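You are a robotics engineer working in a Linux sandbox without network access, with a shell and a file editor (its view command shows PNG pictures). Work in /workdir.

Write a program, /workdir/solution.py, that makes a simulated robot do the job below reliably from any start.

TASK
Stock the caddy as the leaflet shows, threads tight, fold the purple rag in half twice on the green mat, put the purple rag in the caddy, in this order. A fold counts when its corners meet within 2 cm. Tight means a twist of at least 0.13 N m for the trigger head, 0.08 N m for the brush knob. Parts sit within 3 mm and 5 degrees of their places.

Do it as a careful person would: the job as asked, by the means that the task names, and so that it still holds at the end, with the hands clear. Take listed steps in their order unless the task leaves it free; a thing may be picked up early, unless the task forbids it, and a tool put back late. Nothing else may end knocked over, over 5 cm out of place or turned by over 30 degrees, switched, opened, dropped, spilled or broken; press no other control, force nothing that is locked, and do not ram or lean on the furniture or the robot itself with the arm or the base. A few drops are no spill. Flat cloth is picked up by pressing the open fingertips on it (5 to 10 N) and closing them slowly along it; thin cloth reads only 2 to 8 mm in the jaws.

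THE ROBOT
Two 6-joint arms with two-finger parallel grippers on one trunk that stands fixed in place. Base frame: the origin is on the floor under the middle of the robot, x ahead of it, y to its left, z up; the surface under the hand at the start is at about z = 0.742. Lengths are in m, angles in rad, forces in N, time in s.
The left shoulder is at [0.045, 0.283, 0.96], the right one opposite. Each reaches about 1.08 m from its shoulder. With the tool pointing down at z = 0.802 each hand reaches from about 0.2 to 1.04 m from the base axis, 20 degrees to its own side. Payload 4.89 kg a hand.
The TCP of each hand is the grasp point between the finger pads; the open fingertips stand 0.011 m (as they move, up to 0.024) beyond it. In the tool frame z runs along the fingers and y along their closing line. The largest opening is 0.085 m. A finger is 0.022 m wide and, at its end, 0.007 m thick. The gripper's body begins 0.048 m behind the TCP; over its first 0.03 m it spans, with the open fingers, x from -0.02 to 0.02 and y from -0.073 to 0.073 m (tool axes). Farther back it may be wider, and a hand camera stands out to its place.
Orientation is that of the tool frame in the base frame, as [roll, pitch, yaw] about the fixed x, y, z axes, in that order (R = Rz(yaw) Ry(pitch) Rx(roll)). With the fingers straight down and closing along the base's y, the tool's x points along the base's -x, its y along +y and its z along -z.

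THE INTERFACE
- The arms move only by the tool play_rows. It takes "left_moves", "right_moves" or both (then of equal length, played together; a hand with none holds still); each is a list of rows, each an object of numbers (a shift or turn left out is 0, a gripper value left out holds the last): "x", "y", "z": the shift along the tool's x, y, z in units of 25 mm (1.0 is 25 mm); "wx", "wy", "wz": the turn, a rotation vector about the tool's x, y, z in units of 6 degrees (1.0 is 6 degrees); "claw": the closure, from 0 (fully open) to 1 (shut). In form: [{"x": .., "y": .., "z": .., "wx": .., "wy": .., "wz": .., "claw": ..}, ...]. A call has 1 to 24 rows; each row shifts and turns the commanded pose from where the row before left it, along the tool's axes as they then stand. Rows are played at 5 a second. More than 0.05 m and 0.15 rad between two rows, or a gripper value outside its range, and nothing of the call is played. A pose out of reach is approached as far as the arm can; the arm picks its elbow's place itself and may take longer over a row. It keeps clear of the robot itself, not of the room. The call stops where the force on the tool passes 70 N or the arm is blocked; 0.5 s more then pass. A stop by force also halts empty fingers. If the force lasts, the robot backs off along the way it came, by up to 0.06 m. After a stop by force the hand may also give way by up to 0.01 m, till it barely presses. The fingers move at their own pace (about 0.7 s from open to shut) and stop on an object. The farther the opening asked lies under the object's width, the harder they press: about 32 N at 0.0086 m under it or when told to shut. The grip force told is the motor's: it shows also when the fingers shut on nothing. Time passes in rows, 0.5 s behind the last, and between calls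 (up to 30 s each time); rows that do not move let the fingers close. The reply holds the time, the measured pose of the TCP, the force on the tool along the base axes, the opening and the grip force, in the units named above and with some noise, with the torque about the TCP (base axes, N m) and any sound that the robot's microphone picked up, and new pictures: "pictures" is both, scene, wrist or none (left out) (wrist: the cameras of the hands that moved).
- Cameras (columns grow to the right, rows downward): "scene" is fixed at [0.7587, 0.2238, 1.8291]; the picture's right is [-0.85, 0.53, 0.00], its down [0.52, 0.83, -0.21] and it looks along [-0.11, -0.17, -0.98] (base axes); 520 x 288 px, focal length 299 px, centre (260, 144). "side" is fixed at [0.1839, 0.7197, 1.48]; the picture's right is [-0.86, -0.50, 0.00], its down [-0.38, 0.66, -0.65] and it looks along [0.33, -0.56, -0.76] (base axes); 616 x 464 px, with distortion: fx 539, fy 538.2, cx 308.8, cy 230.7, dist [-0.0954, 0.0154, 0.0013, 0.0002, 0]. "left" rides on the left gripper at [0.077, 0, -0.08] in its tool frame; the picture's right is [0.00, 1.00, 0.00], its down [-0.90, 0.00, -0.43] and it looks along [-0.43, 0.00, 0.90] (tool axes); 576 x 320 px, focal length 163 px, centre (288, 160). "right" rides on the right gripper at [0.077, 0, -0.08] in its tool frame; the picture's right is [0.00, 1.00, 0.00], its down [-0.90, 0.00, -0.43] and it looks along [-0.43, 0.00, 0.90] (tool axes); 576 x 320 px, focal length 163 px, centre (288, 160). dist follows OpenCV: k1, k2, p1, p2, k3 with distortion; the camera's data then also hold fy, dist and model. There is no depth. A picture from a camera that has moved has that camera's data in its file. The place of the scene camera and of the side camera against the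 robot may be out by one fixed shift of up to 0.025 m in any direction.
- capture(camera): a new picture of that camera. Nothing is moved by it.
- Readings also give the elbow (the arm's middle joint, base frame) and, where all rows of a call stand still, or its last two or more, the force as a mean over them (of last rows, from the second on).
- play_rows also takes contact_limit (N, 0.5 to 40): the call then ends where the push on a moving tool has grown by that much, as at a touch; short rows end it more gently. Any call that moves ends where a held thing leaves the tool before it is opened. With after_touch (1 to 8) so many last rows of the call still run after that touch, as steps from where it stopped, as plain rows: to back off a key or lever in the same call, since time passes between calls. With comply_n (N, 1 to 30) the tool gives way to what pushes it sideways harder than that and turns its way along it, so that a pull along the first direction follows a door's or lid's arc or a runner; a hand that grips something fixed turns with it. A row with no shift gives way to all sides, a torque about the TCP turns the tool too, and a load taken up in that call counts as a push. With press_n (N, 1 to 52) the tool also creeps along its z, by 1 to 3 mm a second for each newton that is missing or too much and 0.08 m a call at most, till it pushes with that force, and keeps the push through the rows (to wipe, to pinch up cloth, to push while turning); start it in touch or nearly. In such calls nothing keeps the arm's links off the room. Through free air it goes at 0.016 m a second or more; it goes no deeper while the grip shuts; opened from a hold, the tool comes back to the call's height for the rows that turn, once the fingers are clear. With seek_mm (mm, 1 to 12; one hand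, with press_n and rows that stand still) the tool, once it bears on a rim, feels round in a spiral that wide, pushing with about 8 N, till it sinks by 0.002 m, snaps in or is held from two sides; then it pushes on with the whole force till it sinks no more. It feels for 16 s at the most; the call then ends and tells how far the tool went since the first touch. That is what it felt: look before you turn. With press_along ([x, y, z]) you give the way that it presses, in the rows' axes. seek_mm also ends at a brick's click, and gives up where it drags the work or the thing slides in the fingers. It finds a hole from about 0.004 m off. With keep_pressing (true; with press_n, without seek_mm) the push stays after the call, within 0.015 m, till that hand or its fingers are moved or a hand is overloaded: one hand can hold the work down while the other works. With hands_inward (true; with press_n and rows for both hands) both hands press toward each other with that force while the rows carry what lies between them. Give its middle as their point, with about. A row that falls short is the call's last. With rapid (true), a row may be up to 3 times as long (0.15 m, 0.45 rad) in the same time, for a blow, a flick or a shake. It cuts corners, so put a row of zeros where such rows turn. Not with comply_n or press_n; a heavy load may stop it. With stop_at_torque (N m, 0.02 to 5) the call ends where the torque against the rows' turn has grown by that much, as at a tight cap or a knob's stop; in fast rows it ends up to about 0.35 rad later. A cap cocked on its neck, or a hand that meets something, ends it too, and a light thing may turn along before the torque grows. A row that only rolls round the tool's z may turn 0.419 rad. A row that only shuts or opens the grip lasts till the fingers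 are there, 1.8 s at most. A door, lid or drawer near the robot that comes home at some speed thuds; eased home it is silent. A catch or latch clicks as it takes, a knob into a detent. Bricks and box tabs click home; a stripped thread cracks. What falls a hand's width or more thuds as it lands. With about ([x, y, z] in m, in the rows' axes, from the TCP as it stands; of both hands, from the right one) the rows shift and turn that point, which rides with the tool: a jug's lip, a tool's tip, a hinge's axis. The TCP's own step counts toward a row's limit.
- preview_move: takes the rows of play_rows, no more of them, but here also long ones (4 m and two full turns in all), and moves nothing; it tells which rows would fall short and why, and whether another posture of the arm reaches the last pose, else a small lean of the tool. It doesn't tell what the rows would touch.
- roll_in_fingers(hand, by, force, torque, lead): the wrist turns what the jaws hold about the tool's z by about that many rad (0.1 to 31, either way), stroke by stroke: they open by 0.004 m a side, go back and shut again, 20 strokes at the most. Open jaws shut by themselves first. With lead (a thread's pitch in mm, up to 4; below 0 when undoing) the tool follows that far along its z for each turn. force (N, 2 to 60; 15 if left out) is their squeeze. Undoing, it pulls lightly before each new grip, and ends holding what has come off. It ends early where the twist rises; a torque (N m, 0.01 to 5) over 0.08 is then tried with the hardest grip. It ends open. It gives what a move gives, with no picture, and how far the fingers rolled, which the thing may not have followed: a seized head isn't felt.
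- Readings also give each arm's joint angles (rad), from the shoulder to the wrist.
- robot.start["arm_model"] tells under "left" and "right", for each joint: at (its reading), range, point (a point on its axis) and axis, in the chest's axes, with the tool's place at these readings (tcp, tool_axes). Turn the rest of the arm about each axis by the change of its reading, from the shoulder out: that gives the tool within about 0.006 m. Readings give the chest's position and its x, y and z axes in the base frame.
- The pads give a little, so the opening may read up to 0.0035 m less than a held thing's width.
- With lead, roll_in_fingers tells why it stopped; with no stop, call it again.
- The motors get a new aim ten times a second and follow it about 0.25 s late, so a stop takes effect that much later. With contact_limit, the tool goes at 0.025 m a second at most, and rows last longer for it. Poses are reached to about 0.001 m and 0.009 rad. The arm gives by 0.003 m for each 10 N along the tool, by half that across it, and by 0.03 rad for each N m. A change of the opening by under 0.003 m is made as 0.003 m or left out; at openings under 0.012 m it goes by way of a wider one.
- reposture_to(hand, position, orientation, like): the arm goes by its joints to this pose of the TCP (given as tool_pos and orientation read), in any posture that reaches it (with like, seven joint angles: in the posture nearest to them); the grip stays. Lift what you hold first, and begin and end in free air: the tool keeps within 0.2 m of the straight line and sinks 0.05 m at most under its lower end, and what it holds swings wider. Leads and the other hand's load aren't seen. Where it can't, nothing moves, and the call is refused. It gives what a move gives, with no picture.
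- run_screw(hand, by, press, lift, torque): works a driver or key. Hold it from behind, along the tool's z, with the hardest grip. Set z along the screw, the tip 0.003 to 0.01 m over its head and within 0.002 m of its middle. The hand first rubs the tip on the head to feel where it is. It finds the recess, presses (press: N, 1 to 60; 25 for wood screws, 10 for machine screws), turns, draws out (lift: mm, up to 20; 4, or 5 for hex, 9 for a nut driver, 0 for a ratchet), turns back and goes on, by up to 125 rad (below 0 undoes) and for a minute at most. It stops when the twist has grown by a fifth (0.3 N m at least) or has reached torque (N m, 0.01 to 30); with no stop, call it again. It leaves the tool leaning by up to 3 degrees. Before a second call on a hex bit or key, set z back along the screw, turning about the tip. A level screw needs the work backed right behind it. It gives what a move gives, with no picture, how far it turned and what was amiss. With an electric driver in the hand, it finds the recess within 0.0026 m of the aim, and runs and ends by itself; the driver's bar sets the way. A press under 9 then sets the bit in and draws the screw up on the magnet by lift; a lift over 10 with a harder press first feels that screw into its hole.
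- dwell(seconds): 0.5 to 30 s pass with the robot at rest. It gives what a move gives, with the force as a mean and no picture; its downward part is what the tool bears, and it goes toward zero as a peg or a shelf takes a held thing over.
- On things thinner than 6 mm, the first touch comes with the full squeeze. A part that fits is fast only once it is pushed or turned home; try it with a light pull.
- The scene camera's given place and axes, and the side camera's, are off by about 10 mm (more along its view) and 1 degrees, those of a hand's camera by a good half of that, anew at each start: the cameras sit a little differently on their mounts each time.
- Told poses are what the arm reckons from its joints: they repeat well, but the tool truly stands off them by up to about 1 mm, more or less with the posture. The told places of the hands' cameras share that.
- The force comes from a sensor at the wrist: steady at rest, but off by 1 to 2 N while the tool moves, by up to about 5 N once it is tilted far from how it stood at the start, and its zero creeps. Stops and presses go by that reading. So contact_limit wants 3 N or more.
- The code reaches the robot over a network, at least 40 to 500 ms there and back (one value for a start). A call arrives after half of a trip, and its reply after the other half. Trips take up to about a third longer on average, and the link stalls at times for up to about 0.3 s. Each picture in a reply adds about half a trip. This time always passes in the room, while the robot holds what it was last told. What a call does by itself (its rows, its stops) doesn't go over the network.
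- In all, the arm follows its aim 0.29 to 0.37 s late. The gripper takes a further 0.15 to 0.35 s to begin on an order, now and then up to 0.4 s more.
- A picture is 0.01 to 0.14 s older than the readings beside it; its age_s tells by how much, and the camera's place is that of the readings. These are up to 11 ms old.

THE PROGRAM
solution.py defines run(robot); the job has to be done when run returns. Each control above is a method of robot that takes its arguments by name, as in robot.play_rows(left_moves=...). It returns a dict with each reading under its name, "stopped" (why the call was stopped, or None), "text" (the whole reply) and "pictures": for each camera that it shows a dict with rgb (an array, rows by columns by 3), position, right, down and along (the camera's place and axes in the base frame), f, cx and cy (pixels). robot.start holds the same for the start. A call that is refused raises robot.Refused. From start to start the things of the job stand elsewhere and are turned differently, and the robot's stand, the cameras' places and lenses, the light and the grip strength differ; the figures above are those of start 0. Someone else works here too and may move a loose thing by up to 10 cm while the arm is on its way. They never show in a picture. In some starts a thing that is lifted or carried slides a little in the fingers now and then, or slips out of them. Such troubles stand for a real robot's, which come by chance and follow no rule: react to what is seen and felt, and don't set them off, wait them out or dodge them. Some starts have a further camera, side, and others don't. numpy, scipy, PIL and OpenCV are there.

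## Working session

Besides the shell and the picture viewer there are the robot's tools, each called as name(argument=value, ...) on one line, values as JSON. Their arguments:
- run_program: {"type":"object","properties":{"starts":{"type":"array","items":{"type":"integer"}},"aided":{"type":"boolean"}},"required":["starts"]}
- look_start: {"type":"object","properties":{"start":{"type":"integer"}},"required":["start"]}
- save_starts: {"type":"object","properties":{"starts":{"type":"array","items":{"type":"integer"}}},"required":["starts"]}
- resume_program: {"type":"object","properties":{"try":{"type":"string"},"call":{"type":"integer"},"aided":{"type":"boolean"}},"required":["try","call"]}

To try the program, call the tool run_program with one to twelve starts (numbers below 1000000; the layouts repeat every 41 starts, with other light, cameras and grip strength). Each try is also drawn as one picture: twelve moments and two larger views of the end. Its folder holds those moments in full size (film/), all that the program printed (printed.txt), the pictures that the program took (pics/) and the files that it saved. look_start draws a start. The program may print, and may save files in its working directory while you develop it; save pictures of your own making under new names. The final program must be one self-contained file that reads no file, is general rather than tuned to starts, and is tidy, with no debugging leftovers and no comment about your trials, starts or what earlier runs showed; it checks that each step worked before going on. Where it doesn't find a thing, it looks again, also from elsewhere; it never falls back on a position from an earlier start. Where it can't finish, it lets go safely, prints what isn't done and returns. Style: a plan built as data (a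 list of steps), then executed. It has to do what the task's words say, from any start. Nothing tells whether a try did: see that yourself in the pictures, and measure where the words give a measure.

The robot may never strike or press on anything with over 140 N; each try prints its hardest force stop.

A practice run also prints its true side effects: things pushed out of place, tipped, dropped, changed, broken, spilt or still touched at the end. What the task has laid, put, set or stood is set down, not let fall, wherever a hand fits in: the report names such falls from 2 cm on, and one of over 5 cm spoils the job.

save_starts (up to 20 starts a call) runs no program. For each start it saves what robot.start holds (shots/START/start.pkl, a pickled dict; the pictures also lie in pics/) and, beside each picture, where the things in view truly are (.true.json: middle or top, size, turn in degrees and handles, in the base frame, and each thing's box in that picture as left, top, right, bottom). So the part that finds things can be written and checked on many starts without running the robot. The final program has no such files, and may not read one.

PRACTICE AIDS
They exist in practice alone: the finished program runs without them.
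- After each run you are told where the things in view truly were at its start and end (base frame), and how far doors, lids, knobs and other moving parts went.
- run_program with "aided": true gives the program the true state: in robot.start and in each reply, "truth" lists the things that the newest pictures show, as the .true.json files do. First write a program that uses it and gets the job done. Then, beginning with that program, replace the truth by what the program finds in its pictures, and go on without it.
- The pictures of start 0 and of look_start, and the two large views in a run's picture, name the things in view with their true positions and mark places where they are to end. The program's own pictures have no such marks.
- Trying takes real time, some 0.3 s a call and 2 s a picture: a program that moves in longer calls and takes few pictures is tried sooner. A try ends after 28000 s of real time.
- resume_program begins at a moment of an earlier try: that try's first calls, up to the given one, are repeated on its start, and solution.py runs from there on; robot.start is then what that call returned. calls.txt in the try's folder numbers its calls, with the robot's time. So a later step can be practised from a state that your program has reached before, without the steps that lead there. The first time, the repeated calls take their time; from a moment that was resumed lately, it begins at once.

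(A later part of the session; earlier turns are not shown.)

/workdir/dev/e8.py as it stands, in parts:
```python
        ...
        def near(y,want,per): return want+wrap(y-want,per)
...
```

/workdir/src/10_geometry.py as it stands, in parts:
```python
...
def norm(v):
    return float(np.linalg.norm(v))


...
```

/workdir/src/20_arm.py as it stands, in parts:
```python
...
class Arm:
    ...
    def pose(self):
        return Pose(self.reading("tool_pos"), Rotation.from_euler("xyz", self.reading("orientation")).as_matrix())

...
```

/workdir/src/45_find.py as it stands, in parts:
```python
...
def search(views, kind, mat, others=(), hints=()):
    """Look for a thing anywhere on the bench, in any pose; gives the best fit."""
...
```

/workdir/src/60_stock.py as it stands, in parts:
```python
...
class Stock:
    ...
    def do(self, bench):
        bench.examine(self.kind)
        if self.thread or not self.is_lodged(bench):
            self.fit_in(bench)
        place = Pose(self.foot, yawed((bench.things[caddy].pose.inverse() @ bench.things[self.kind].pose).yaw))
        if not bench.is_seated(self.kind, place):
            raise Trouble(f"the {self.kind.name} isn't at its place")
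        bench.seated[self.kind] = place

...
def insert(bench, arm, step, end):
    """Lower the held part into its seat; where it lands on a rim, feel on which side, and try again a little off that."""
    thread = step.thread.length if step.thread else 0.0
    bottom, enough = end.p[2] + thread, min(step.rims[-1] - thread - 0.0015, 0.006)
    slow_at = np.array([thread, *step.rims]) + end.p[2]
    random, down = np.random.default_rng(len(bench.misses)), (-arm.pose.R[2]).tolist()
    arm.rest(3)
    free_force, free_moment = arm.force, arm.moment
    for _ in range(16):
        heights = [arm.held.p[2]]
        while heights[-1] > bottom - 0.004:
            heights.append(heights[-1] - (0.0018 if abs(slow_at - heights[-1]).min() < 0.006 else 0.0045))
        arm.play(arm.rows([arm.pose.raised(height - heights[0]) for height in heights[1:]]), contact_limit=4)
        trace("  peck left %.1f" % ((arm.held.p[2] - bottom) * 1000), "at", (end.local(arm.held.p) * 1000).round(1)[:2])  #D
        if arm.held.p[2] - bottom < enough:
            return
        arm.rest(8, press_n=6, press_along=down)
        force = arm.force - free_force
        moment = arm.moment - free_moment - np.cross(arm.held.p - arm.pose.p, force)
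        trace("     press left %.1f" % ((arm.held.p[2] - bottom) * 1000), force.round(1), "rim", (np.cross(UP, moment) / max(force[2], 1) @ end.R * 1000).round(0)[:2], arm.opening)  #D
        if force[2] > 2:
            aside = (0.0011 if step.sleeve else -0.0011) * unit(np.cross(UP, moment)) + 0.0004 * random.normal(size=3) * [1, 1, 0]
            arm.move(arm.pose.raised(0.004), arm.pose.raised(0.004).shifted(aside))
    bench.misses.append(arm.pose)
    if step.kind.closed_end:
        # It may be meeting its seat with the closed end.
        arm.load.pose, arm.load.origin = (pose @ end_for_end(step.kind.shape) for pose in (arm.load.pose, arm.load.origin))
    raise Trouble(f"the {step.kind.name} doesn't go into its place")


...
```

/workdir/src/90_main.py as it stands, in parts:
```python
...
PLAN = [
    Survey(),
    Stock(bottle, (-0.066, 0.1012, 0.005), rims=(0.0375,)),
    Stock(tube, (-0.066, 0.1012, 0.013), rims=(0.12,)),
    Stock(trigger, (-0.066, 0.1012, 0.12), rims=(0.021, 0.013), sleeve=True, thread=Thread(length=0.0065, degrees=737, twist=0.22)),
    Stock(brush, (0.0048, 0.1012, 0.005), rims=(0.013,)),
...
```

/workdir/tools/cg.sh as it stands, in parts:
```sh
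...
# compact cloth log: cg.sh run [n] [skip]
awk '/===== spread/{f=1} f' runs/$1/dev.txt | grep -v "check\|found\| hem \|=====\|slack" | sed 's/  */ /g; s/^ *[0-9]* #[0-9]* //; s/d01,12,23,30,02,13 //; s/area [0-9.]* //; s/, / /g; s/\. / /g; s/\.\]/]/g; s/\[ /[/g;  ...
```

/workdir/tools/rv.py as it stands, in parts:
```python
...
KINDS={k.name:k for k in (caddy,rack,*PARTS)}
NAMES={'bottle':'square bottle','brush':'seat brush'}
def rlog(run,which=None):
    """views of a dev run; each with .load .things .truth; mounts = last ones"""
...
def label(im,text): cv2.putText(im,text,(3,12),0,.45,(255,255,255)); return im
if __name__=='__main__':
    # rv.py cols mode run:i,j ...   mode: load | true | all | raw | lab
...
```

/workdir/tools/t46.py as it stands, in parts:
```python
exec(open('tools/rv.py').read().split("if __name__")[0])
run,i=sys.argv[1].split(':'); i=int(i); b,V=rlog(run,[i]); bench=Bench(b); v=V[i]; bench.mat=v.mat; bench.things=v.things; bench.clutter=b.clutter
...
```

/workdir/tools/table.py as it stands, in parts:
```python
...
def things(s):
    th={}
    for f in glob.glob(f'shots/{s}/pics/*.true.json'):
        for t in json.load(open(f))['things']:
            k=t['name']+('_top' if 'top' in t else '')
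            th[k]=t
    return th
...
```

View /workdir/view/a.png

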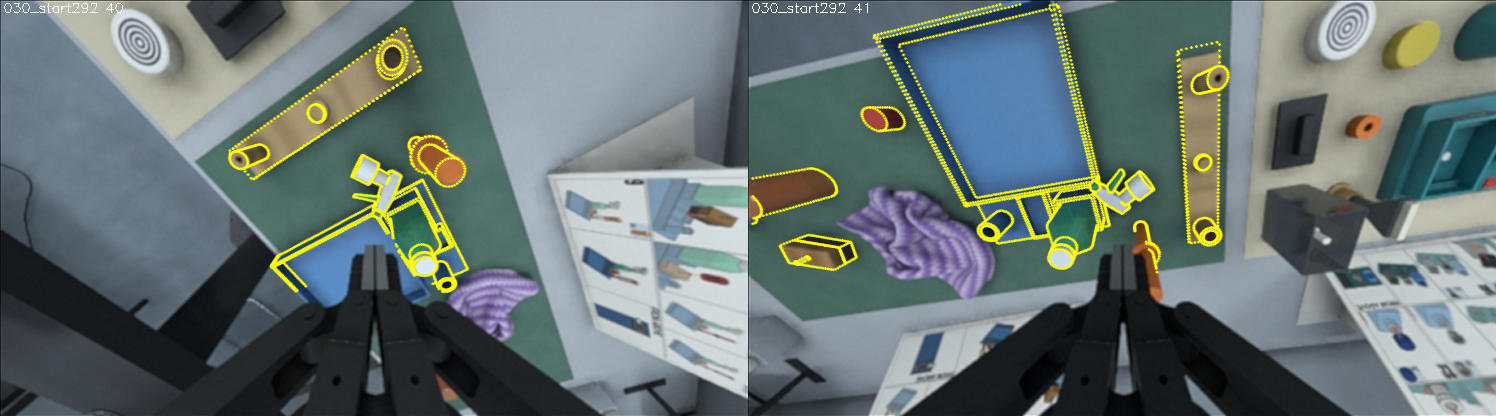

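```bash
cd /workdir; ls runs | cut -c1-3 | uniq -c | tr '\n' ' '; echo; for r in 021 022 023 024 025 026 027 028 030; do for d in runs/${r}_*; do t=$(grep TROUBLE $d/dev.txt | grep -v "rag\|corners" | sed 's/.*TROUBLE //; s/the //g; s/ from.*//; s/ its place//' | uniq -c | sed 's/^ *//' | tr '\n' ';'); [ -n "$t" ] && echo "${d:5:3}_${d:14} $t" | cut -c1-230; done; done
```

```text
      1 004       1 005       1 006       4 007       1 008       1 009       2 010       1 011       1 012       1 013       1 014      12 015       3 016       3 017       4 018       1 019       1 020       1 021       1 022       1 023       3 024      12 025      12 026      12 027      12 028      12 029      12 030 
024_44 1 an arm was stopped on its way (stopped in row 21 (right hand): force on tool passed its limit at 70 N (readings are;
024_49 1 brush knob doesn't get tight;
024_59 1 caddy doesn't stay where it was seen;
025_128 1 brush is no longer where it was;1 lint roll doesn't go into;1 roll cover doesn't go into;4 fingers didn't close well on roll cover;1 roll cover doesn't go into;
025_132 1 lint roll slipped;1 roll cover doesn't go into;5 fingers didn't close well on roll cover;
025_135 7 caddy is not to be found;
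025_136 1 brush slipped;2 brush is no longer where it was;
025_139 1 an arm was stopped on its way (stopped in row 14 (left hand): force on tool passed its limit at 70 N (readings are;6 roll cover doesn't go into;
025_141 4 caddy is not to be found;1 roll cover doesn't go into;5 fingers didn't close well on roll cover;
025_143 1 trigger head doesn't go into;
025_145 6 no hand can get at trigger head;
025_148 1 bottle slipped;2 fingers didn't close well on trigger head;1 trigger head slipped;1 brush slipped;1 brush is no longer where it was;2 roll cover doesn't go into;
025_153 1 brush is no longer where it was;2 brush slipped;3 no hand can get at brush;
025_156 6 caddy is not to be found;
025_163 6 roll cover doesn't go into;
026_173 1 brush knob slipped;
026_183 2 trigger head doesn't come within reach of;1 trigger head slipped;1 trigger head doesn't come within reach of;
026_186 2 trigger head slipped;2 brush slipped;
026_189 1 roller handle isn't at;1 roller handle doesn't go into;
026_197 1 brush knob doesn't go into;3 brush knob doesn't come within reach of;
027_238 1 bottle slipped;
028_173 1 an arm was stopped on its way (stopped in row 3 (right hand): held thing left tool; commanded pose is now measured one);
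030_292 1 trigger head slipped;3 no hand can get at trigger head;1 brush knob doesn't get tight;
030_298 1 trigger head doesn't come within reach of;1 no hand can get at trigger head;1 trigger head doesn't come within reach of;1 no hand can get at trigger head;
030_299 1 brush knob doesn't get tight;
030_300 1 brush slipped;1 roll cover slipped;
030_303 1 bottle slipped;1 roller handle slipped;
030_306 1 trigger head doesn't go into;
030_307 1 no hand can get at trigger head;2 brush knob doesn't go into;1 brush knob slipped;1 brush knob doesn't go into;
030_309 1 no hand can get at trigger head;
030_312 1 no hand can get at trigger head;1 trigger head doesn't come within reach of;1 no hand can get at trigger head;1 trigger head slipped;
030_320 1 brush doesn't go into;2 brush knob doesn't go into;
030_325 3 brush knob doesn't come within reach of;grep: runs/021_start43/dev.txt: No such file or directory
grep: runs/022_start43/dev.txt: No such file or directory
grep: runs/023_start43/dev.txt: No such file or directory
```

```bash
cd /workdir; for s in 307 325; do echo == $s; awk '/===== screw on the brush/{f=1} /===== put in the roller/{f=0} f' runs/030_start$s/dev.txt | grep -v "found .* n10\|check\|stroke\|firm\|peck" | sed 's/  */ /g; s/ tilt 0\/0//g; s/merit /m/; s/score /s/; s/; the commanded.*//' | cut -c1-130 | head -36; done
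```

```text
== 307
 658 #250 v73 ===== screw on the brush knob
 673 #256 v76 found brush knob n3 m0.79 [0.502 0.008 0.755] tilt 0 err [ 0.9 -1.3 -0.5]
 673 #256 v76 carry left cost 4.03 rank 0 slant 15>14 home True [0.502 0.008 0.742] [0.788 0.22 0.781]
 689 #261 v77 take [ 0. -0.3 0.6] 0.0279 0.0277
 696 #264 v78 in hand err [-0.2 -0.2 1. ]
 696 #264 v78 found caddy n1 m0.45 [0.686 0.22 0.766] tilt 0 err [ 4.2 -1. ] yaw 0.2
 703 #267 v78 press left 4.5 [-1.1 0.5 8.5] rim [-5. 10.] 0.0279
 708 #270 v78 press left 4.5 [-1.4 0.4 8.3] rim [4. 9.] 0.0279
 713 #273 v78 press left 4.3 [-1.3 1. 8.7] rim [-6. 1.] 0.0279
 718 #276 v78 press left 4.5 [-1.5 0.9 8.5] rim [-4. -2.] 0.0279
 723 #279 v78 press left 4.6 [-0.7 -0.6 8.5] rim [-5. -4.] 0.0279
 728 #282 v78 press left 4.7 [-1.3 0.6 6.5] rim [-1. -3.] 0.0279
 733 #285 v78 press left 4.7 [-0.4 -0.9 6.2] rim [ 1. -4.] 0.0279
 738 #288 v78 press left 4.3 [-0.3 -0.4 8. ] rim [-5. 5.] 0.0279
 743 #291 v78 press left 4.5 [-1.1 0.4 8.2] rim [3. 6.] 0.0279
 748 #294 v78 press left 4.5 [-1.5 1.1 8.7] rim [-9. 3.] 0.0279
 753 #297 v78 press left 4.6 [-1. 0.8 7.1] rim [-3. 4.] 0.0279
 758 #300 v78 press left 4.5 [ 0. -0.9 6.5] rim [-2. 5.] 0.0279
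 763 #303 v78 press left 4.5 [-1.4 0.3 8.6] rim [8. 4.] 0.0279
 768 #306 v78 press left 4.5 [-1. 0.2 8.4] rim [ 9. -3.] 0.0279
 773 #309 v78 press left 4.6 [-0.5 -1. 8.3] rim [ 9. -1.] 0.0279
 778 #312 v78 press left 4.6 [-1.7 0.7 8.5] rim [ 1. -3.] 0.0279
 779 #313 v78 TROUBLE the brush knob doesn't go into its place
 779 #313 v78 ===== screw on the brush knob
 788 #316 v78 set down at -0.1
 837 #341 v91 found brush knob n3 m0.79 [0.502 0.007 0.755] tilt 179 err [ 1.3 -0.9 -0.5] tilt 179/0
 837 #341 v91 carry right cost 4.00 rank 1 slant 30>60 home False [0.502 0.007 0.767] [ 0.562 -0.305 0.756]
 856 #347 v92 take [ 1.3 -0.8 -0.2] 0.0276 0.0277
 865 #350 v92 set down at -1.2
 882 #358 v95 found brush knob n3 m0.78 [ 0.55 -0.301 0.757] tilt 90 err [-0.2 0.3 1.1] tilt 90/90
 882 #358 v95 carry left cost 6.01 rank 0 slant 60>29 home True [ 0.562 -0.305 0.757] [0.784 0.219 0.781]
 906 #365 v96 take [-0.4 -0.7 -0.1] 0.0276 0.0277
 916 #368 v97 in hand err [ 0.2 -0.9 -2.1] tilt 0/179
 916 #368 v97 found caddy n1 m0.47 [0.683 0.221 0.766] tilt 0 err [ 0.9 -0.3] yaw 0.2
 923 #371 v97 press left 6.0 [-1.6 0.4 9.6] rim [7. 1.] 0.0276
 928 #374 v97 press left 6.1 [-0.8 -0.9 9.3] rim [7. 3.] 0.0276
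== 325
 557 #237 v49 ===== screw on the brush knob
 572 #243 v52 found brush knob n3 m0.55 [ 0.634 -0.618 0.755] tilt 0 err [ -56.5 -380.8 -0.4]
 572 #243 v52 carry right cost 3.93 rank 0 slant 15>14 home True [ 0.634 -0.618 0.742] [0.678 0.172 0.781]
 598 #252 v56 found brush knob n3 m0.58 [ 0.634 -0.622 0.765] tilt 8 err [ -56.4 -384.7 9.7] tilt 8/0
 610 #258 v59 found brush knob n3 m0.56 [ 0.632 -0.573 0.76 ] tilt 19 err [ -58.4 -336.3 4.7] tilt 19/0
 610 #258 v59 carry right cost 3.87 rank 0 slant 6>14 home True [ 0.633 -0.569 0.748] [0.678 0.172 0.781]
 631 #267 v63 found brush knob n3 m0.53 [ 0.632 -0.569 0.76 ] tilt 19 err [ -58. -332.5 4.9] tilt 19/0
 679 #290 v76 found brush knob n3 m0.50 [ 0.634 -0.574 0.755] tilt 0 err [ -56.2 -337.2 -0.4]
 727 #313 v89 found brush knob n3 m0.54 [ 0.635 -0.572 0.762] tilt 19 err [ -54.7 -335.2 7. ] tilt 19/0
 740 #319 v92 found brush knob n3 m0.56 [ 0.633 -0.571 0.763] tilt 13 err [ -56.7 -333.9 7.6] tilt 13/0
 740 #319 v92 carry right cost 4.03 rank 0 slant 3>15 home True [ 0.634 -0.568 0.75 ] [0.678 0.173 0.781]
 765 #329 v96 found brush knob n3 m0.54 [ 0.634 -0.57 0.764] tilt 15 err [ -56.1 -332.9 9.2] tilt 15/0
 814 #352 v109 found brush knob n3 m0.56 [ 0.633 -0.577 0.761] tilt 11 err [ -56.8 -339.9 6. ] tilt 11/0
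 827 #358 v112 found brush knob n3 m0.55 [ 0.633 -0.575 0.764] tilt 15 err [ -57.5 -338.1 8.8] tilt 15/0
 876 #381 v125 found brush knob n3 m0.55 [ 0.631 -0.568 0.761] tilt 156 err [ -59.2 -331.3 6.3] tilt 156/0
 876 #381 v125 carry right cost 2.68 rank 0 slant 36>30 home False [ 0.627 -0.572 0.773] [ 0.527 -0.301 0.756]
 903 #391 v129 found brush knob n3 m0.56 [ 0.634 -0.618 0.755] tilt 0 err [ -56.4 -380.7 -0.4]
 915 #397 v132 found brush knob n3 m0.56 [ 0.632 -0.619 0.76 ] tilt 10 err [ -58.5 -381.7 5.1] tilt 10/0
 915 #397 v132 carry right cost 3.92 rank 0 slant 10>15 home True [ 0.633 -0.618 0.748] [0.678 0.173 0.781]
 940 #407 v136 found brush knob n3 m0.55 [ 0.633 -0.573 0.756] tilt 16 err [ -57.4 -336.3 0.7] tilt 16/0
 952 #413 v139 found brush knob n3 m0.55 [ 0.631 -0.569 0.76 ] tilt 22 err [ -58.7 -332.5 4.8] tilt 22/0
1004 #436 v152 found brush knob n3 m0.56 [ 0.632 -0.57 0.759] tilt 22 err [ -58.5 -332.8 4.2] tilt 22/0
1004 #436 v152 TROUBLE the brush knob doesn't come within reach of its place
1004 #436 v152 ===== screw on the brush knob
1053 #459 v165 found brush knob n3 m0.56 [ 0.634 -0.57 0.762] tilt 167 err [ -55.8 -333.1 6.8] tilt 167/0
1053 #459 v165 carry right cost 3.15 rank 0 slant 47>30 home False [ 0.634 -0.573 0.774] [ 0.527 -0.301 0.756]
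1081 #469 v169 found brush knob n3 m0.52 [ 0.634 -0.574 0.755] tilt 179 err [ -56.3 -336.6 -0.4] tilt 179/0
1130 #492 v182 found brush knob n3 m0.56 [ 0.632 -0.574 0.762] tilt 163 err [ -57.9 -337.5 7.1] tilt 163/0
1142 #498 v185 found brush knob n3 m0.51 [ 0.633 -0.619 0.755] tilt 0 err [ -56.7 -381.7 -0.4]
1190 #521 v198 found brush knob n3 m0.54 [ 0.634 -0.577 0.762] tilt 1 err [ -55.6 -340.5 7.3] tilt 1/0
1190 #521 v198 carry right cost 3.93 rank 0 slant 14>15 home True [ 0.634 -0.578 0.75 ] [0.678 0.173 0.781]
1216 #530 v202 found brush knob n3 m0.54 [ 0.634 -0.618 0.755] tilt 0 err [ -56.4 -381.2 -0.4]
1265 #553 v215 found brush knob n3 m0.52 [ 0.634 -0.62 0.755] tilt 0 err [ -56.4 -382.6 -0.4]
1278 #559 v218 found brush knob n3 m0.55 [ 0.632 -0.571 0.757] tilt 26 err [ -57.6 -334.2 2.4] tilt 26/0
1278 #559 v218 carry right cost 4.09 rank 0 slant 11>15 home True [ 0.634 -0.566 0.746] [0.678 0.173 0.781]
1303 #569 v222 found brush knob n3 m0.55 [ 0.634 -0.618 0.755] tilt 0 err [ -56.1 -380.9 -0.4]
```

```bash
cd /workdir; export OMP_NUM_THREADS=1 OPENBLAS_NUM_THREADS=1; cat > tools/t47.py <<'E'
exec(open('tools/rv.py').read().split("if __name__")[0])
import glob,re
def one(d):
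    out=[]
    L=open(d+'/dev.txt').read().split('\n'); step=''
    idx=[]
    for i,l in enumerate(L):
        if '=====' in l: step=l
        if 'in hand' in l and 'brush knob' in step:
            pk=[]
            for k in L[i+1:i+60]:
                if '=====' in k or 'in hand' in k or ' arc ' in k: break
                if 'peck' in k: pk.append(re.sub(' +',' ',k.split('peck left ')[1]).replace('at ','').replace('[ ','['))
            idx.append((int(re.search(r' v(\d+)',l)[1]),pk,[x for x in L[:i] if ' carry ' in x][-1]))
    if not idx: return []
    b,V=rlog(d,[i for i,*_ in idx])
    for i,pk,c in idx:
        if not pk: continue
        v=V[i]; T=v.truth; aim=(v.things[caddy].pose@PLAN[5].place).p
        e=np.array(T['brush knob']['centre'])-v.load.middle
        stud=np.array(T['seat brush']['centre']); ce=v.things[caddy].middle-T['caddy']['centre']
        bm=v.things[brush].middle
        out.append('%s v%d %s off %s (hand %s caddy %s brush %s) tilt %d n%d %s'%(d[5:8]+d[13:],i,re.search(r'slant \S+',c)[0][6:],((aim+e-stud)[:2]*1000).round(1),(e[:2]*1000).round(1),(ce[:2]*1000).round(1),((bm-stud)[:2]*1000).round(1),T['brush knob']['tilt'],len(pk),' '.join(p.split()[0] for p in pk[:5])))
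    return out
from multiprocessing import Pool
for o in Pool(2).map(one,sorted(glob.glob('runs/02[5-7]_*')+glob.glob('runs/030_*')),1):
    for l in o: print(re.sub(' +',' ',l).replace('[ ','['))
E
python tools/t47.py 2>&1 | tail -60; head -12 runs/030_start325/dev.txt | cut -c1-150; grep "knob" runs/030_start325/dev.txt | head -4 | cut -c1-150;  python tools/rv.py 2 all 030_start325:1,3,5,7
```

```text
multiprocessing.pool.RemoteTraceback: 
"""
Traceback (most recent call last):
  File "/workdir/tools/t47.py", line 13, in one
    if 'peck' in k: pk.append(re.sub(' +',' ',k.split('peck left ')[1]).replace('at ','').replace('[ ','['))
                                              ~~~~~~~~~~~~~~~~~~~~~^^^
IndexError: list index out of range
"""

The above exception was the direct cause of the following exception:

Traceback (most recent call last):
  File "/workdir/tools/t47.py", line 26, in <module>
    for o in Pool(2).map(one,sorted(glob.glob('runs/02[5-7]_*')+glob.glob('runs/030_*')),1):
             ~~~~~~~~~~~^^^^^^^^^^^^^^^^^^^^^^^^^^^^^^^^^^^^^^^^^^^^^^^^^^^^^^^^^^^^^^^^^^^
IndexError: list index out of range
   0 #0 v-1 ===== look over the bench
  24 #16 v9   found caddy n10 merit 0.60 [0.586 0.136 0.766] tilt 0 err [-0.7  0.3] yaw 0.2
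  24 #16 v9   found caddy n10 merit 0.67 [0.586 0.136 0.766] tilt 0 err [-0.9  0.2] yaw 0.3
  24 #16 v9   found rack n10 merit 0.69 [0.599 0.35  0.773] tilt 0 
  24 #16 v9   found bottle n10 merit 0.68 [ 0.715 -0.427  0.806] tilt 0 err [-0.2 -1.   0.3] tilt 0/0
  24 #16 v9   found roller handle n10 merit 0.67 [0.766 0.38  0.817] tilt 0 err [-0.8  1.1 -1.1] tilt 0/0
  24 #16 v9   found roll cover n10 merit 0.63 [ 0.541 -0.446  0.78 ] tilt 0 err [-0.2 -1.2  0.1] tilt 0/0
  24 #16 v9   found brush n10 merit 0.63 [ 0.479 -0.185  0.765] tilt 0 err [-0.5 -1.1  0.1] tilt 0/0
  24 #16 v9   found brush knob n10 merit 0.50 [ 0.635 -0.569  0.756] tilt 15 
  24 #16 v9   found dip tube n10 merit 0.62 [0.5   0.35  0.814] tilt 0 err [-0.4 -0.5 -0.2] tilt 0/0
  24 #16 v9   found trigger head n10 merit 0.64 [0.573 0.436 0.761] tilt 83 err [-1.8  0.6 -0.2] tilt 83/84
  24 #16 v9   found lint roll n10 merit 0.71 [ 0.484 -0.096  0.78 ] tilt 0 err [-0.6 -0.4 -0. ] tilt 0/0
  24 #16 v9   found brush knob n10 merit 0.50 [ 0.635 -0.569  0.756] tilt 15 
 557 #237 v49 ===== screw on the brush knob
 572 #243 v52   found brush knob n3 merit 0.55 [ 0.634 -0.618  0.755] tilt 0 err [ -56.5 -380.8   -0.4] tilt 0/0
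 584 #246 v53   check brush knob n1 merit 0.37 score 0.30/62 gap 0.7 [ 0.1 -0.6  0.2] err [ -56.4 -381.5   -0.3] tilt 0/0
```

View /workdir/view/a.png

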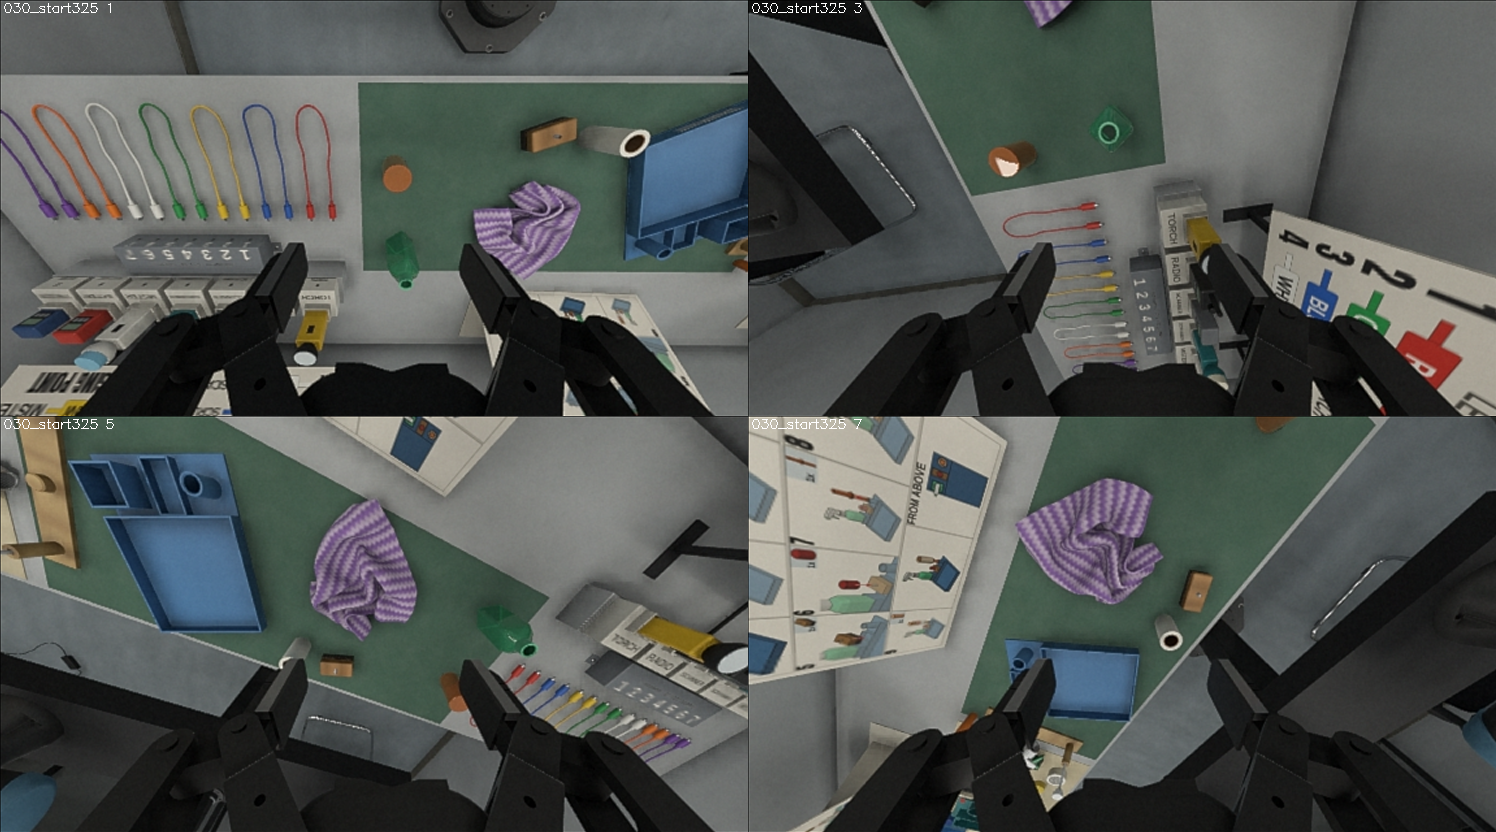

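```bash
cd /workdir; export OMP_NUM_THREADS=1 OPENBLAS_NUM_THREADS=1; ls shots | sort -n | tr '\n' ' '; python - <<'E'
import json,glob,os,numpy as np
names=['square bottle','dip tube','trigger head','seat brush','brush knob','roller handle','lint roll','roll cover','purple rag']
for s in sorted(map(int,os.listdir('shots'))):
    T={}
    for f in glob.glob(f'shots/{s}/pics/*.true.json'):
        d=json.load(open(f)); d=d if isinstance(d,list) else d.get('things',d)
        for t in d: T.setdefault(t['name'],t)
    miss=[n for n in names if n not in T]
    r=T.get('purple rag'); near=[]
    if r:
        c=np.array(r.get('centre',r.get('top')))
        for n in names[:-1]:
            if n in T:
                p=np.array(T[n].get('centre',T[n].get('top')))
                if np.linalg.norm((p-c)[:2])<0.125: near.append((n,round(float(np.linalg.norm((p-c)[:2])),3)))
    if miss or near: print(s,miss,near, r and r.get('top_z'))
E
sed -i "s/if 'peck' in k:/if 'peck left' in k:/" tools/t47.py; python tools/t47.py 2>&1 | tail -60
```

```text
0 1 2 3 4 5 6 7 8 9 10 11 12 13 14 15 16 17 18 19 20 21 22 23 24 25 26 27 28 29 30 31 32 33 34 35 36 37 38 39 40 41 42 43 44 45 46 47 48 49 50 51 52 53 54 55 56 57 58 59 15 [] [('brush knob', 0.125)] 0.796
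24 [] [('square bottle', 0.114)] 0.795
36 [] [('square bottle', 0.121)] 0.79
38 ['brush knob'] [] 0.79
56 [] [('brush knob', 0.125)] 0.796
multiprocessing.pool.RemoteTraceback: 
"""
Traceback (most recent call last):
  File "/workdir/tools/t47.py", line 16, in one
    b,V=rlog(d,[i for i,*_ in idx])
        ~~~~^^^^^^^^^^^^^^^^^^^^^^^
  File "<string>", line 8, in rlog
FileNotFoundError: [Errno 2] No such file or directory: 'runs/025_start136/log.pkl'
"""

The above exception was the direct cause of the following exception:

Traceback (most recent call last):
  File "/workdir/tools/t47.py", line 26, in <module>
    for o in Pool(2).map(one,sorted(glob.glob('runs/02[5-7]_*')+glob.glob('runs/030_*')),1):
             ~~~~~~~~~~~^^^^^^^^^^^^^^^^^^^^^^^^^^^^^^^^^^^^^^^^^^^^^^^^^^^^^^^^^^^^^^^^^^^
FileNotFoundError: [Errno 2] No such file or directory: 'runs/025_start136/log.pkl'
```

```bash
cd /workdir; export OMP_NUM_THREADS=1 OPENBLAS_NUM_THREADS=1; sed -i "s/if not idx: return/if not idx or not os.path.exists(d+'\/log.pkl'): return/; s/^import glob,re/import glob,re,os/" tools/t47.py; python tools/t47.py 2>&1 | tail -60; grep -h "found brush knob n3" runs/02[5-7]*/dev.txt runs/030*/dev.txt | sed 's/.*merit //' | awk '{print $1}' | sort -n | uniq -c | tr '\n' ' ' | sed 's/  */ /g'; for s in 292 299; do echo; echo == $s; awk '/===== screw on the brush/{f=1} /===== put in the roller/{f=0} f' runs/030_start$s/dev.txt | grep -v "found .* n10\|check" | sed 's/  */ /g; s/ tilt 0\/0//g; s/merit /m/; s/score /s/; s/; the commanded.*//; s/^ *[0-9]* #[0-9]* v[0-9]* //' | cut -c1-110 | head -50; done
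```

```text
026t166 v57 15>14 off [0.3 0. ] (hand [0.2 -0.6] caddy [0.4 1.6] brush [0. 0.7]) tilt 1 n1 -3.0
026t169 v59 15>14 off [-1.3 1.5] (hand [0.8 0.7] caddy [-1.4 0.5] brush [-2.1 0.8]) tilt 0 n1 2.4
026t173 v74 15>15 off [-0.6 0.4] (hand [0.1 -0.9] caddy [-1. -0.3] brush [-0.7 1.3]) tilt 0 n2 3.9 -0.4
026t177 v46 15>14 off [1. -0.4] (hand [0.5 0.2] caddy [0. 0.7] brush [0.5 -0.6]) tilt 0 n1 -0.3
026t180 v46 30>30 off [1.3 -1.4] (hand [-0.5 -1.1] caddy [0.5 0. ] brush [1.8 -0.3]) tilt 0 n3 4.5 4.0 3.1
026t182 v46 15>14 off [-1. 0.5] (hand [0. 1.] caddy [-1.2 0.5] brush [-1.1 -0.5]) tilt 1 n1 -0.0
026t184 v50 15>14 off [-1.4 1.6] (hand [-0.1 0.6] caddy [-0.8 0.9] brush [-1.3 1. ]) tilt 1 n2 3.7 -0.2
026t186 v113 15>14 off [1.2 0.8] (hand [0.6 -0.3] caddy [0.7 1.1] brush [0.6 1.1]) tilt 1 n1 2.9
026t189 v54 15>14 off [-0.5 -1.3] (hand [0.1 0.8] caddy [-0.9 -1.3] brush [-0.6 -2.1]) tilt 4 n2 4.7 -0.6
026t194 v49 15>14 off [-0.2 0.1] (hand [-0.4 -0.2] caddy [-0.1 1.6] brush [0.2 0.3]) tilt 0 n1 -0.9
026t197 v46 16>15 off [1.1 -2. ] (hand [-0.6 0.2] caddy [0.8 -1.3] brush [1.7 -2.2]) tilt 2 n16 9.6 9.5 8.0 4.2 4.2
030t292 v88 15>15 off [-0.7 -0.8] (hand [-0.5 -0.3] caddy [-1.4 0.8] brush [-0.1 -0.4]) tilt 0 n1 -0.8
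030t299 v46 15>15 off [2.9 0.6] (hand [0.3 -0.1] caddy [1.4 0.6] brush [2.6 0.7]) tilt 1 n2 3.6 -0.6
030t300 v60 15>14 off [2.3 0.7] (hand [0.5 0.1] caddy [-0.3 0.9] brush [1.8 0.6]) tilt 1 n1 3.1
030t303 v60 30>29 off [0.8 -2.1] (hand [-0.3 -1.3] caddy [-0.2 -1.6] brush [1.1 -0.8]) tilt 0 n3 4.5 4.5 1.2
030t305 v46 15>14 off [-0.9 0.5] (hand [-1.2 1.2] caddy [-0.6 -0.2] brush [0.3 -0.6]) tilt 1 n1 0.3
030t306 v65 15>14 off [0.1 -1.3] (hand [-0.8 0.1] caddy [-0. -0.6] brush [0.9 -1.4]) tilt 1 n1 -0.6
030t307 v78 15>14 off [4.3 -0.7] (hand [-0.3 -0.4] caddy [4.1 -0.7] brush [4.6 -0.3]) tilt 0 n16 4.5 4.6 4.8 4.7 4.8
030t307 v97 60>29 off [0.4 0.9] (hand [0.1 1.5] caddy [0.8 -0.8] brush [0.3 -0.6]) tilt 179 n16 6.4 6.4 6.5 6.3 6.5
030t307 v112 59>29 off [0.6 0.9] (hand [0.3 1.6] caddy [-0.2 -1. ] brush [0.2 -0.7]) tilt 1 n9 3.7 3.6 3.9 3.6 3.5
030t307 v127 28>14 off [0.4 -1.6] (hand [0.9 -0.9] caddy [0. -1.] brush [-0.5 -0.8]) tilt 179 n16 5.6 5.7 5.4 5.4 5.5
030t309 v74 15>15 off [-0.7 2.3] (hand [0.1 1.4] caddy [-0.3 1.6] brush [-0.8 0.9]) tilt 1 n2 4.8 2.5
030t312 v121 15>14 off [0.8 -0.8] (hand [-0.2 0. ] caddy [-0.5 -0. ] brush [1. -0.8]) tilt 0 n2 3.9 -0.1
030t320 v61 15>15 off [2. -0.5] (hand [0.4 0.8] caddy [2.1 -0.4] brush [1.6 -1.3]) tilt 0 n16 4.8 4.7 4.4 4.2 4.3
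030t320 v84 30>29 off [0.1 0.3] (hand [-0. 0.7] caddy [0.4 0.9] brush [0.1 -0.4]) tilt 180 n16 5.4 5.4 5.1 5.1 5.1
030t320 v107 30>30 off [-0.2 -0.4] (hand [-0.3 0.1] caddy [0.4 -0.1] brush [0.1 -0.5]) tilt 0 n1 -0.7
 1 0.49 2 0.50 3 0.51 8 0.52 4 0.53 17 0.54 18 0.55 14 0.56 1 0.57 1 0.58 3 0.71 2 0.72 5 0.73 3 0.74 13 0.75 11 0.76 15 0.77 12 0.78 9 0.79 7 0.80 4 0.81 1 0.82 1 0.83 
== 292
===== screw on the brush knob
found brush knob n3 m0.75 [ 0.616 -0.113 0.755] tilt 0 err [-0.6 -0.4 -0.3]
carry right cost 3.95 rank 0 slant 15>15 home True [ 0.616 -0.113 0.742] [0.788 0.04 0.781]
found brush knob n3 m0.75 [ 0.66 -0.085 0.755] tilt 0 err [-1. 0.3 -0.3]
found brush knob n3 m0.77 [ 0.66 -0.085 0.755] tilt 0 err [-1.3 0.1 -0.3]
carry right cost 4.08 rank 0 slant 15>15 home True [ 0.66 -0.085 0.742] [0.788 0.04 0.781]
take [ 0.3 -0.1 0.1] 0.0281 0.0277
in hand err [-0.6 -0.3 0. ]
found caddy n1 m0.49 [0.687 0.046 0.766] tilt 0 err [-1.1 1.6] yaw -0.5
peck left -0.8 at [-0.2 -0.9]
arc 0.6000000000000001 1.8
stroke True total 35 z 44.9 [ 1.9 -0.2 3.5] [0.14 0.07 0.08] 0.0281
stroke True total 172 z 44.3 [ 3.8 -0.3 2.3] [0.18 0.12 0.07] 0.0281
stroke False total 301 z 44.2 [ 1.2 -1.1 0.7] [0.05 0.18 0.03] 0.0276
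firm 13 0.098534566153882
stroke True total 311 z 44.3 [ 1.4 -0.7 1.2] [0.13 0.22 0.08] 0.0276
stroke False total 439 z 43.7 [ 1.2 -0.3 0.7] [0.06 0.14 0.03] 0.0276
firm 13 0.12140307292048141
stroke False total 576 z 43.5 [ 2.1 -1.4 -0.2] [0.32 0.17 0.08] 0.0272
firm 13 0.10060775457837885
stroke True total 586 z 43.4 [ 0.5 -1.4 3.9] [0.14 0.09 0.06] 0.0272
stroke False total 718 z 43.6 [ 1.1 -1.1 0.3] [0.19 0.1 0.04] 0.0276
firm 13 0.09800557015214946
stroke True total 728 z 43.9 [ 1.6 -1.2 0.6] [0.18 0.19 0.09] 0.0276
stroke True total 865 z 42.0 [ 2.2 -2.8 3.3] [-0.03 0.18 0.05] 0.0281
stroke False total 974 z 39.9 [ 1.2 -0.2 0. ] [0.2 0.16 0.05] 0.0281
firm 13 0.1111878898096453
stroke True total 1003 z 39.9 [ 3.4 -0.6 3.6] [0.05 0.18 0.04] 0.0281
stroke False total 1105 z 41.2 [0.2 0.2 0.6] [ 0.02 0.02 -0.01] 0.0281
firm 13 0.08715617375771972
stroke True total 1140 z 41.3 [ 0.5 -1.5 3.3] [0.13 0.18 0.07] 0.0281
stroke False total 1244 z 41.2 [ 1.5 -1.1 -0.3] [0.22 0.06 0.04] 0.0281
firm 13 0.0984912305382179
stroke True total 1278 z 41.0 [ 0.6 -1.8 4.8] [0.06 0.17 0.06] 0.0281
stroke False total 1407 z 38.3 [ 1. -1.3 0.5] [0.17 0.03 0.04] 0.0276
firm 13 0.07708691244447641
stroke True total 1417 z 38.1 [ 0.5 -1.2 0.5] [0.2 0.06 0.07] 0.0276
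stroke False total 1495 z 40.5 [ 0.8 -0.1 -0.1] [0.11 0.06 0.01] 0.0276
firm 13 0.08863640315491296
stroke True total 1554 z 40.0 [ 4. -1.2 4.1] [0.03 0.29 0.06] 0.0276
stroke True total 1692 z 40.1 [ 1.3 -0.6 3.2] [0.19 0.15 0.06] 0.0276
stroke False total 1821 z 38.8 [ 1.2 -1. 0.3] [0.19 0.17 0.06] 0.0276
firm 13 0.08697806101349306
stroke True total 1831 z 38.8 [ 1.3 -0.2 0.5] [0.08 0.15 0.05] 0.0276
stroke True total 1969 z 38.4 [ 3.8 -0.5 3.6] [0.05 0.17 0.06] 0.0276
stroke True total 2106 z 35.6 [3.8 0.7 3.6] [0.05 0.12 0.04] 0.0276
TROUBLE the brush knob doesn't get tight
===== screw on the brush knob
found brush knob n3 m0.73 [0.788 0.04 0.794] tilt 1 err [0.3 0.9 0.5] tilt 1/0
carry right cost 4.03 rank 0 slant 14>14 home True [0.789 0.04 0.782] [0.789 0.04 0.782]

== 299
===== screw on the brush knob
found brush knob n3 m0.75 [ 0.399 -0.209 0.755] tilt 0 err [ 1.7 0.1 -0.4]
carry left cost 4.31 rank 0 slant 15>15 home True [ 0.399 -0.209 0.742] [0.688 0.253 0.781]
take [-0.5 -0.5 0.7] 0.0276 0.0277
in hand err [-0.2 0.3 -0.1] tilt 0/1
found caddy n1 m0.58 [0.586 0.232 0.766] tilt 0 err [-0.7 0.9] yaw -0.3
peck left 3.6 at [0.8 1.1]
press left -0.3 [ 0.1 0.3 -0.8] rim [-44. 16.] 0.0276
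peck left -0.6 at [0.8 1.3]
arc 1.1 0.9
stroke True total 63 z 45.1 [ 1.5 -0.5 4.6] [-0.13 0.19 0.02] 0.0276
stroke False total 142 z 44.7 [0.6 0.2 1. ] [0.02 0.14 0. ] 0.0276
firm 13 0.033316336038512986
stroke True total 177 z 44.3 [0.4 0.6 3.5] [-0.02 0.15 0.02] 0.0276
stroke False total 231 z 44.2 [-1. 0.1 0.9] [-0.11 -0.12 -0.07] 0.0276
firm 13 0.005951818422327415
stroke True total 292 z 44.1 [1. 0. 3.7] [0. 0.21 0.04] 0.0276
stroke False total 374 z 43.5 [0.4 0. 1. ] [-0.05 0.07 -0.02] 0.0276
firm 13 0.031019446721570483
stroke True total 407 z 43.2 [-0.1 0.9 5.2] [-0.02 0.18 0.04] 0.0276
stroke False total 452 z 42.8 [-0.7 -0.1 1.2] [-0.05 -0.11 -0.06] 0.0276
firm 13 0.00039731442145511946
stroke True total 521 z 42.5 [ 2.5 -0.7 3.4] [-0.05 0.19 0.03] 0.0276
stroke True total 636 z 42.6 [ 1.6 -1.6 4.1] [-0.03 0.19 0.04] 0.0276
stroke False total 735 z 42.3 [ 0.8 -0.1 1.9] [-0.04 0.09 -0.01] 0.0276
firm 13 0.03314651219250652
stroke True total 751 z 42.2 [ 1.6 -0.1 3.9] [-0.04 0.16 0.03] 0.0276
stroke True total 865 z 42.2 [ 1.5 -0.8 4.1] [-0.07 0.12 0.04] 0.0276
stroke True total 980 z 41.9 [1.1 0.8 3.3] [0.01 0.2 0.03] 0.0281
stroke False total 1064 z 42.2 [0.7 0.5 1.4] [-0.06 0.08 -0.02] 0.0281
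firm 13 0.03205305416022759
stroke True total 1094 z 42.0 [0.6 1.1 3.7] [-0.08 0.13 0. ] 0.0281
stroke False total 1167 z 40.9 [0.5 0.9 1.2] [-0.09 0.03 -0.04] 0.0281
firm 13 0.012668339212126015
stroke True total 1209 z 40.6 [0.3 1. 4.9] [-0.02 0.22 0.02] 0.0281
stroke False total 1289 z 39.5 [0.6 0.4 0.3] [-0.14 0.11 0. ] 0.0276
firm 13 0.022077533171739532
stroke True total 1324 z 39.2 [-0.1 1.3 5.1] [-0.05 0.12 0. ] 0.0276
stroke False total 1383 z 39.3 [0.4 1.2 1.3] [-0.1 -0.04 -0.02] 0.0276
firm 13 0.02137801769924445
stroke True total 1438 z 39.5 [3.9 0.2 2.9] [-0.03 0.04 0.02] 0.0276
stroke False total 1508 z 39.9 [0.2 0. 1.2] [-0.06 -0.04 -0.03] 0.0276
firm 13 0.010175427692964586
stroke True total 1553 z 39.7 [-2.9 0.5 3.8] [-0.08 0.23 0.02] 0.0276
stroke True total 1668 z 38.2 [ 1.5 -0.8 3.6] [-0.14 -0.09 -0.01] 0.0276
stroke False total 1727 z 38.8 [-0.3 1.2 1.2] [-0.07 -0.06 -0.06] 0.0276
firm 13 0.0007297017668099371
stroke True total 1782 z 38.9 [1.2 0.5 3.1] [-0.05 0.27 0.03] 0.0276
stroke True total 1897 z 38.9 [2.1 1.2 3.3] [-0.06 0.07 0.02] 0.0276
TROUBLE the brush knob doesn't get tight
```

```bash
cd /workdir; grep -l seek_mm runs/*/solution.py | cut -c6-8 | uniq | tr '\n' ' '; grep -h -B3 -A6 seek_mm $(grep -l seek_mm runs/*/solution.py | tail -1) | cut -c1-170; grep "found caddy n[3]" runs/030_start307/dev.txt | cut -c1-110 | head; echo; grep -h "found caddy n3" runs/02[67]*/dev.txt runs/030*/dev.txt | python -c "
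import sys,re,numpy as np
E=np.array([[float(x) for x in re.search(r'err \[(.*?)\]',l)[1].split()] for l in sys.stdin if 'err' in l]); n=np.linalg.norm(E,axis=1); print(len(n),np.percentile(n,[50,75,90,95,99,100]).round(1))"; awk '/===== put in the brush/{f=1} /===== screw on the brush/{f=0} f' runs/030_start320/dev.txt | grep -v "found .* n10\|check" | sed 's/  */ /g; s/ tilt 0\/0//g; s/merit /m/; s/score /s/; s/; the commanded.*//; s/^ *[0-9]* #[0-9]* //' | cut -c1-110 | head -24; awk '/===== screw on the trig/{f=1} /===== put in the brush/{f=0} f' runs/030_start306/dev.txt | grep -v "found .* n10\|check" | sed 's/  */ /g; s/ tilt 0\/0//g; s/merit /m/; s/score /s/; s/; the commanded.*//; s/^ *[0-9]* #[0-9]* //' | cut -c1-110 | head -24
```

```text
 130 #47 v17   found caddy n3 merit 0.58 [0.688 0.22  0.766] tilt 0 err [ 0.5 -1.4] yaw 0.0
 191 #71 v25   found caddy n3 merit 0.55 [0.687 0.22  0.766] tilt 0 err [ 0.4 -1.3] yaw 0.1
 552 #209 v62   found caddy n3 merit 0.56 [0.688 0.22  0.766] tilt 0 err [ 0.8 -1.3] yaw -0.0
 658 #250 v73   found caddy n3 merit 0.49 [0.686 0.22  0.766] tilt 0 err [ 4.1 -0.7] yaw 0.4
1481 #629 v138   found caddy n3 merit 0.56 [0.684 0.22  0.766] tilt 0 err [ 0.6 -0.9] yaw 0.2
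1542 #653 v143   found caddy n3 merit 0.57 [0.684 0.22  0.766] tilt 0 err [ 0.7 -0.9] yaw 0.3
1714 #711 v154   found caddy n3 merit 0.57 [0.684 0.22  0.766] tilt 0 err [ 0.6 -0.8] yaw 0.3

252 [1.1 1.4 1.6 1.9 2.2 4.2]
v33 ===== put in the brush
v36 found brush n3 m0.64 [ 0.576 -0.338 0.765] tilt 0 err [-0.2 -0.1 -0.3]
v36 carry right cost 2.95 rank 1 slant 14>15 home True [ 0.576 -0.338 0.742] [0.827 0.069 0.747]
v37 take [-0.4 -0. 0.1] 0.07 0.069
v38 in hand err [ 1.2 -0.2 -0.8]
v38 found caddy n1 m0.49 [0.732 0.104 0.766] tilt 0 err [-0.1 -0.6] yaw -0.0
v38 peck left 14.7 at [-0.2 -1.7]
v38 press left 14.5 [-0.6 0. 5.5] rim [-15. -6.] 0.07
v38 peck left 14.8 at [ 0.3 -1. ]
v38 press left 14.7 [-0.5 -0.2 5.3] rim [11. 19.] 0.07
v38 peck left 14.7 at [-0.1 -1.9]
v38 press left 14.5 [-0.5 0.4 5.4] rim [-39. -20.] 0.07
v38 peck left 14.8 at [ 1.2 -2.3]
v38 press left 14.6 [-0.1 -0.1 5.3] rim [-1. 30.] 0.07
v38 peck left 14.7 at [ 0.7 -3. ]
v38 press left 14.6 [-0.6 0. 5.5] rim [-17. 5.] 0.07
v38 peck left 14.8 at [ 1.6 -2.5]
v38 press left 14.7 [-0.2 0.4 5.1] rim [-31. 17.] 0.07
v38 peck left 14.7 at [ 1.5 -2.6]
v38 press left 14.6 [-0.1 0.1 5.2] rim [-19. 19.] 0.07
v38 peck left 14.6 at [ 3.8 -3.1]
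v38 press left 14.5 [-0.7 0.2 4.9] rim [-16. -1.] 0.07
v38 peck left 14.8 at [ 4.4 -3.7]
v38 press left 14.7 [-0.4 0. 5.2] rim [-12. 13.] 0.07
v25 ===== screw on the trigger head
v28 found trigger head n3 m0.62 [0.889 0.071 0.775] tilt 0 err [-0.6 0.9 -0.3]
v28 carry left cost 1.99 rank 0 slant 14>14 home False [0.908 0.073 0.742] [ 0.644 -0.242 0.742]
v29 take [ 0.1 -0.1 0.8] 0.0179 0.018000000000000002
v29 set down at 1.0
v32 found trigger head n3 m0.62 [ 0.632 -0.231 0.775] tilt 0 err [ 0. 0.7 -0.3]
v32 carry left cost 2.75 rank 0 slant 0>0 home True [ 0.647 -0.244 0.742] [0.779 0.108 0.862]
v33 take [-0.2 0.1 -0.1] 0.0179 0.018000000000000002
v34 in hand err [ 2.7 -0.5 -2.8] tilt 0/5
v34 found caddy n1 m0.54 [0.72 0.214 0.766] tilt 0 err [-1.2 2.1] yaw 0.0
v34 peck left 16.9 at [-0.7 0.5]
v34 press left 15.4 [0.9 0.2 6.1] rim [11. -2.] 0.0179
v34 peck left 17.3 at [ 0.3 -0.4]
v34 press left 15.5 [0.1 0.4 5.8] rim [-16. -0.] 0.0179
v34 peck left 16.2 at [-0.7 -0. ]
v34 press left 15.1 [0.6 1.1 6.2] rim [ 5. 15.] 0.0179
v34 peck left 16.3 at [-1.1 1. ]
v34 press left 15.4 [0.3 1. 6. ] rim [ 0. 19.] 0.0179
v34 peck left 16.7 at [0.4 2.2]
v34 press left 15.6 [-0.2 0.9 6.7] rim [-14. 22.] 0.0179
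v34 peck left 16.9 at [0.7 2.7]
v34 press left 17.1 [0.1 0.1 5.5] rim [-4. 0.] 0.0179
v34 peck left 17.4 at [-0.4 3.5]
v34 press left 17.1 [0.7 0.5 6.3] rim [16. 9.] 0.0179
```

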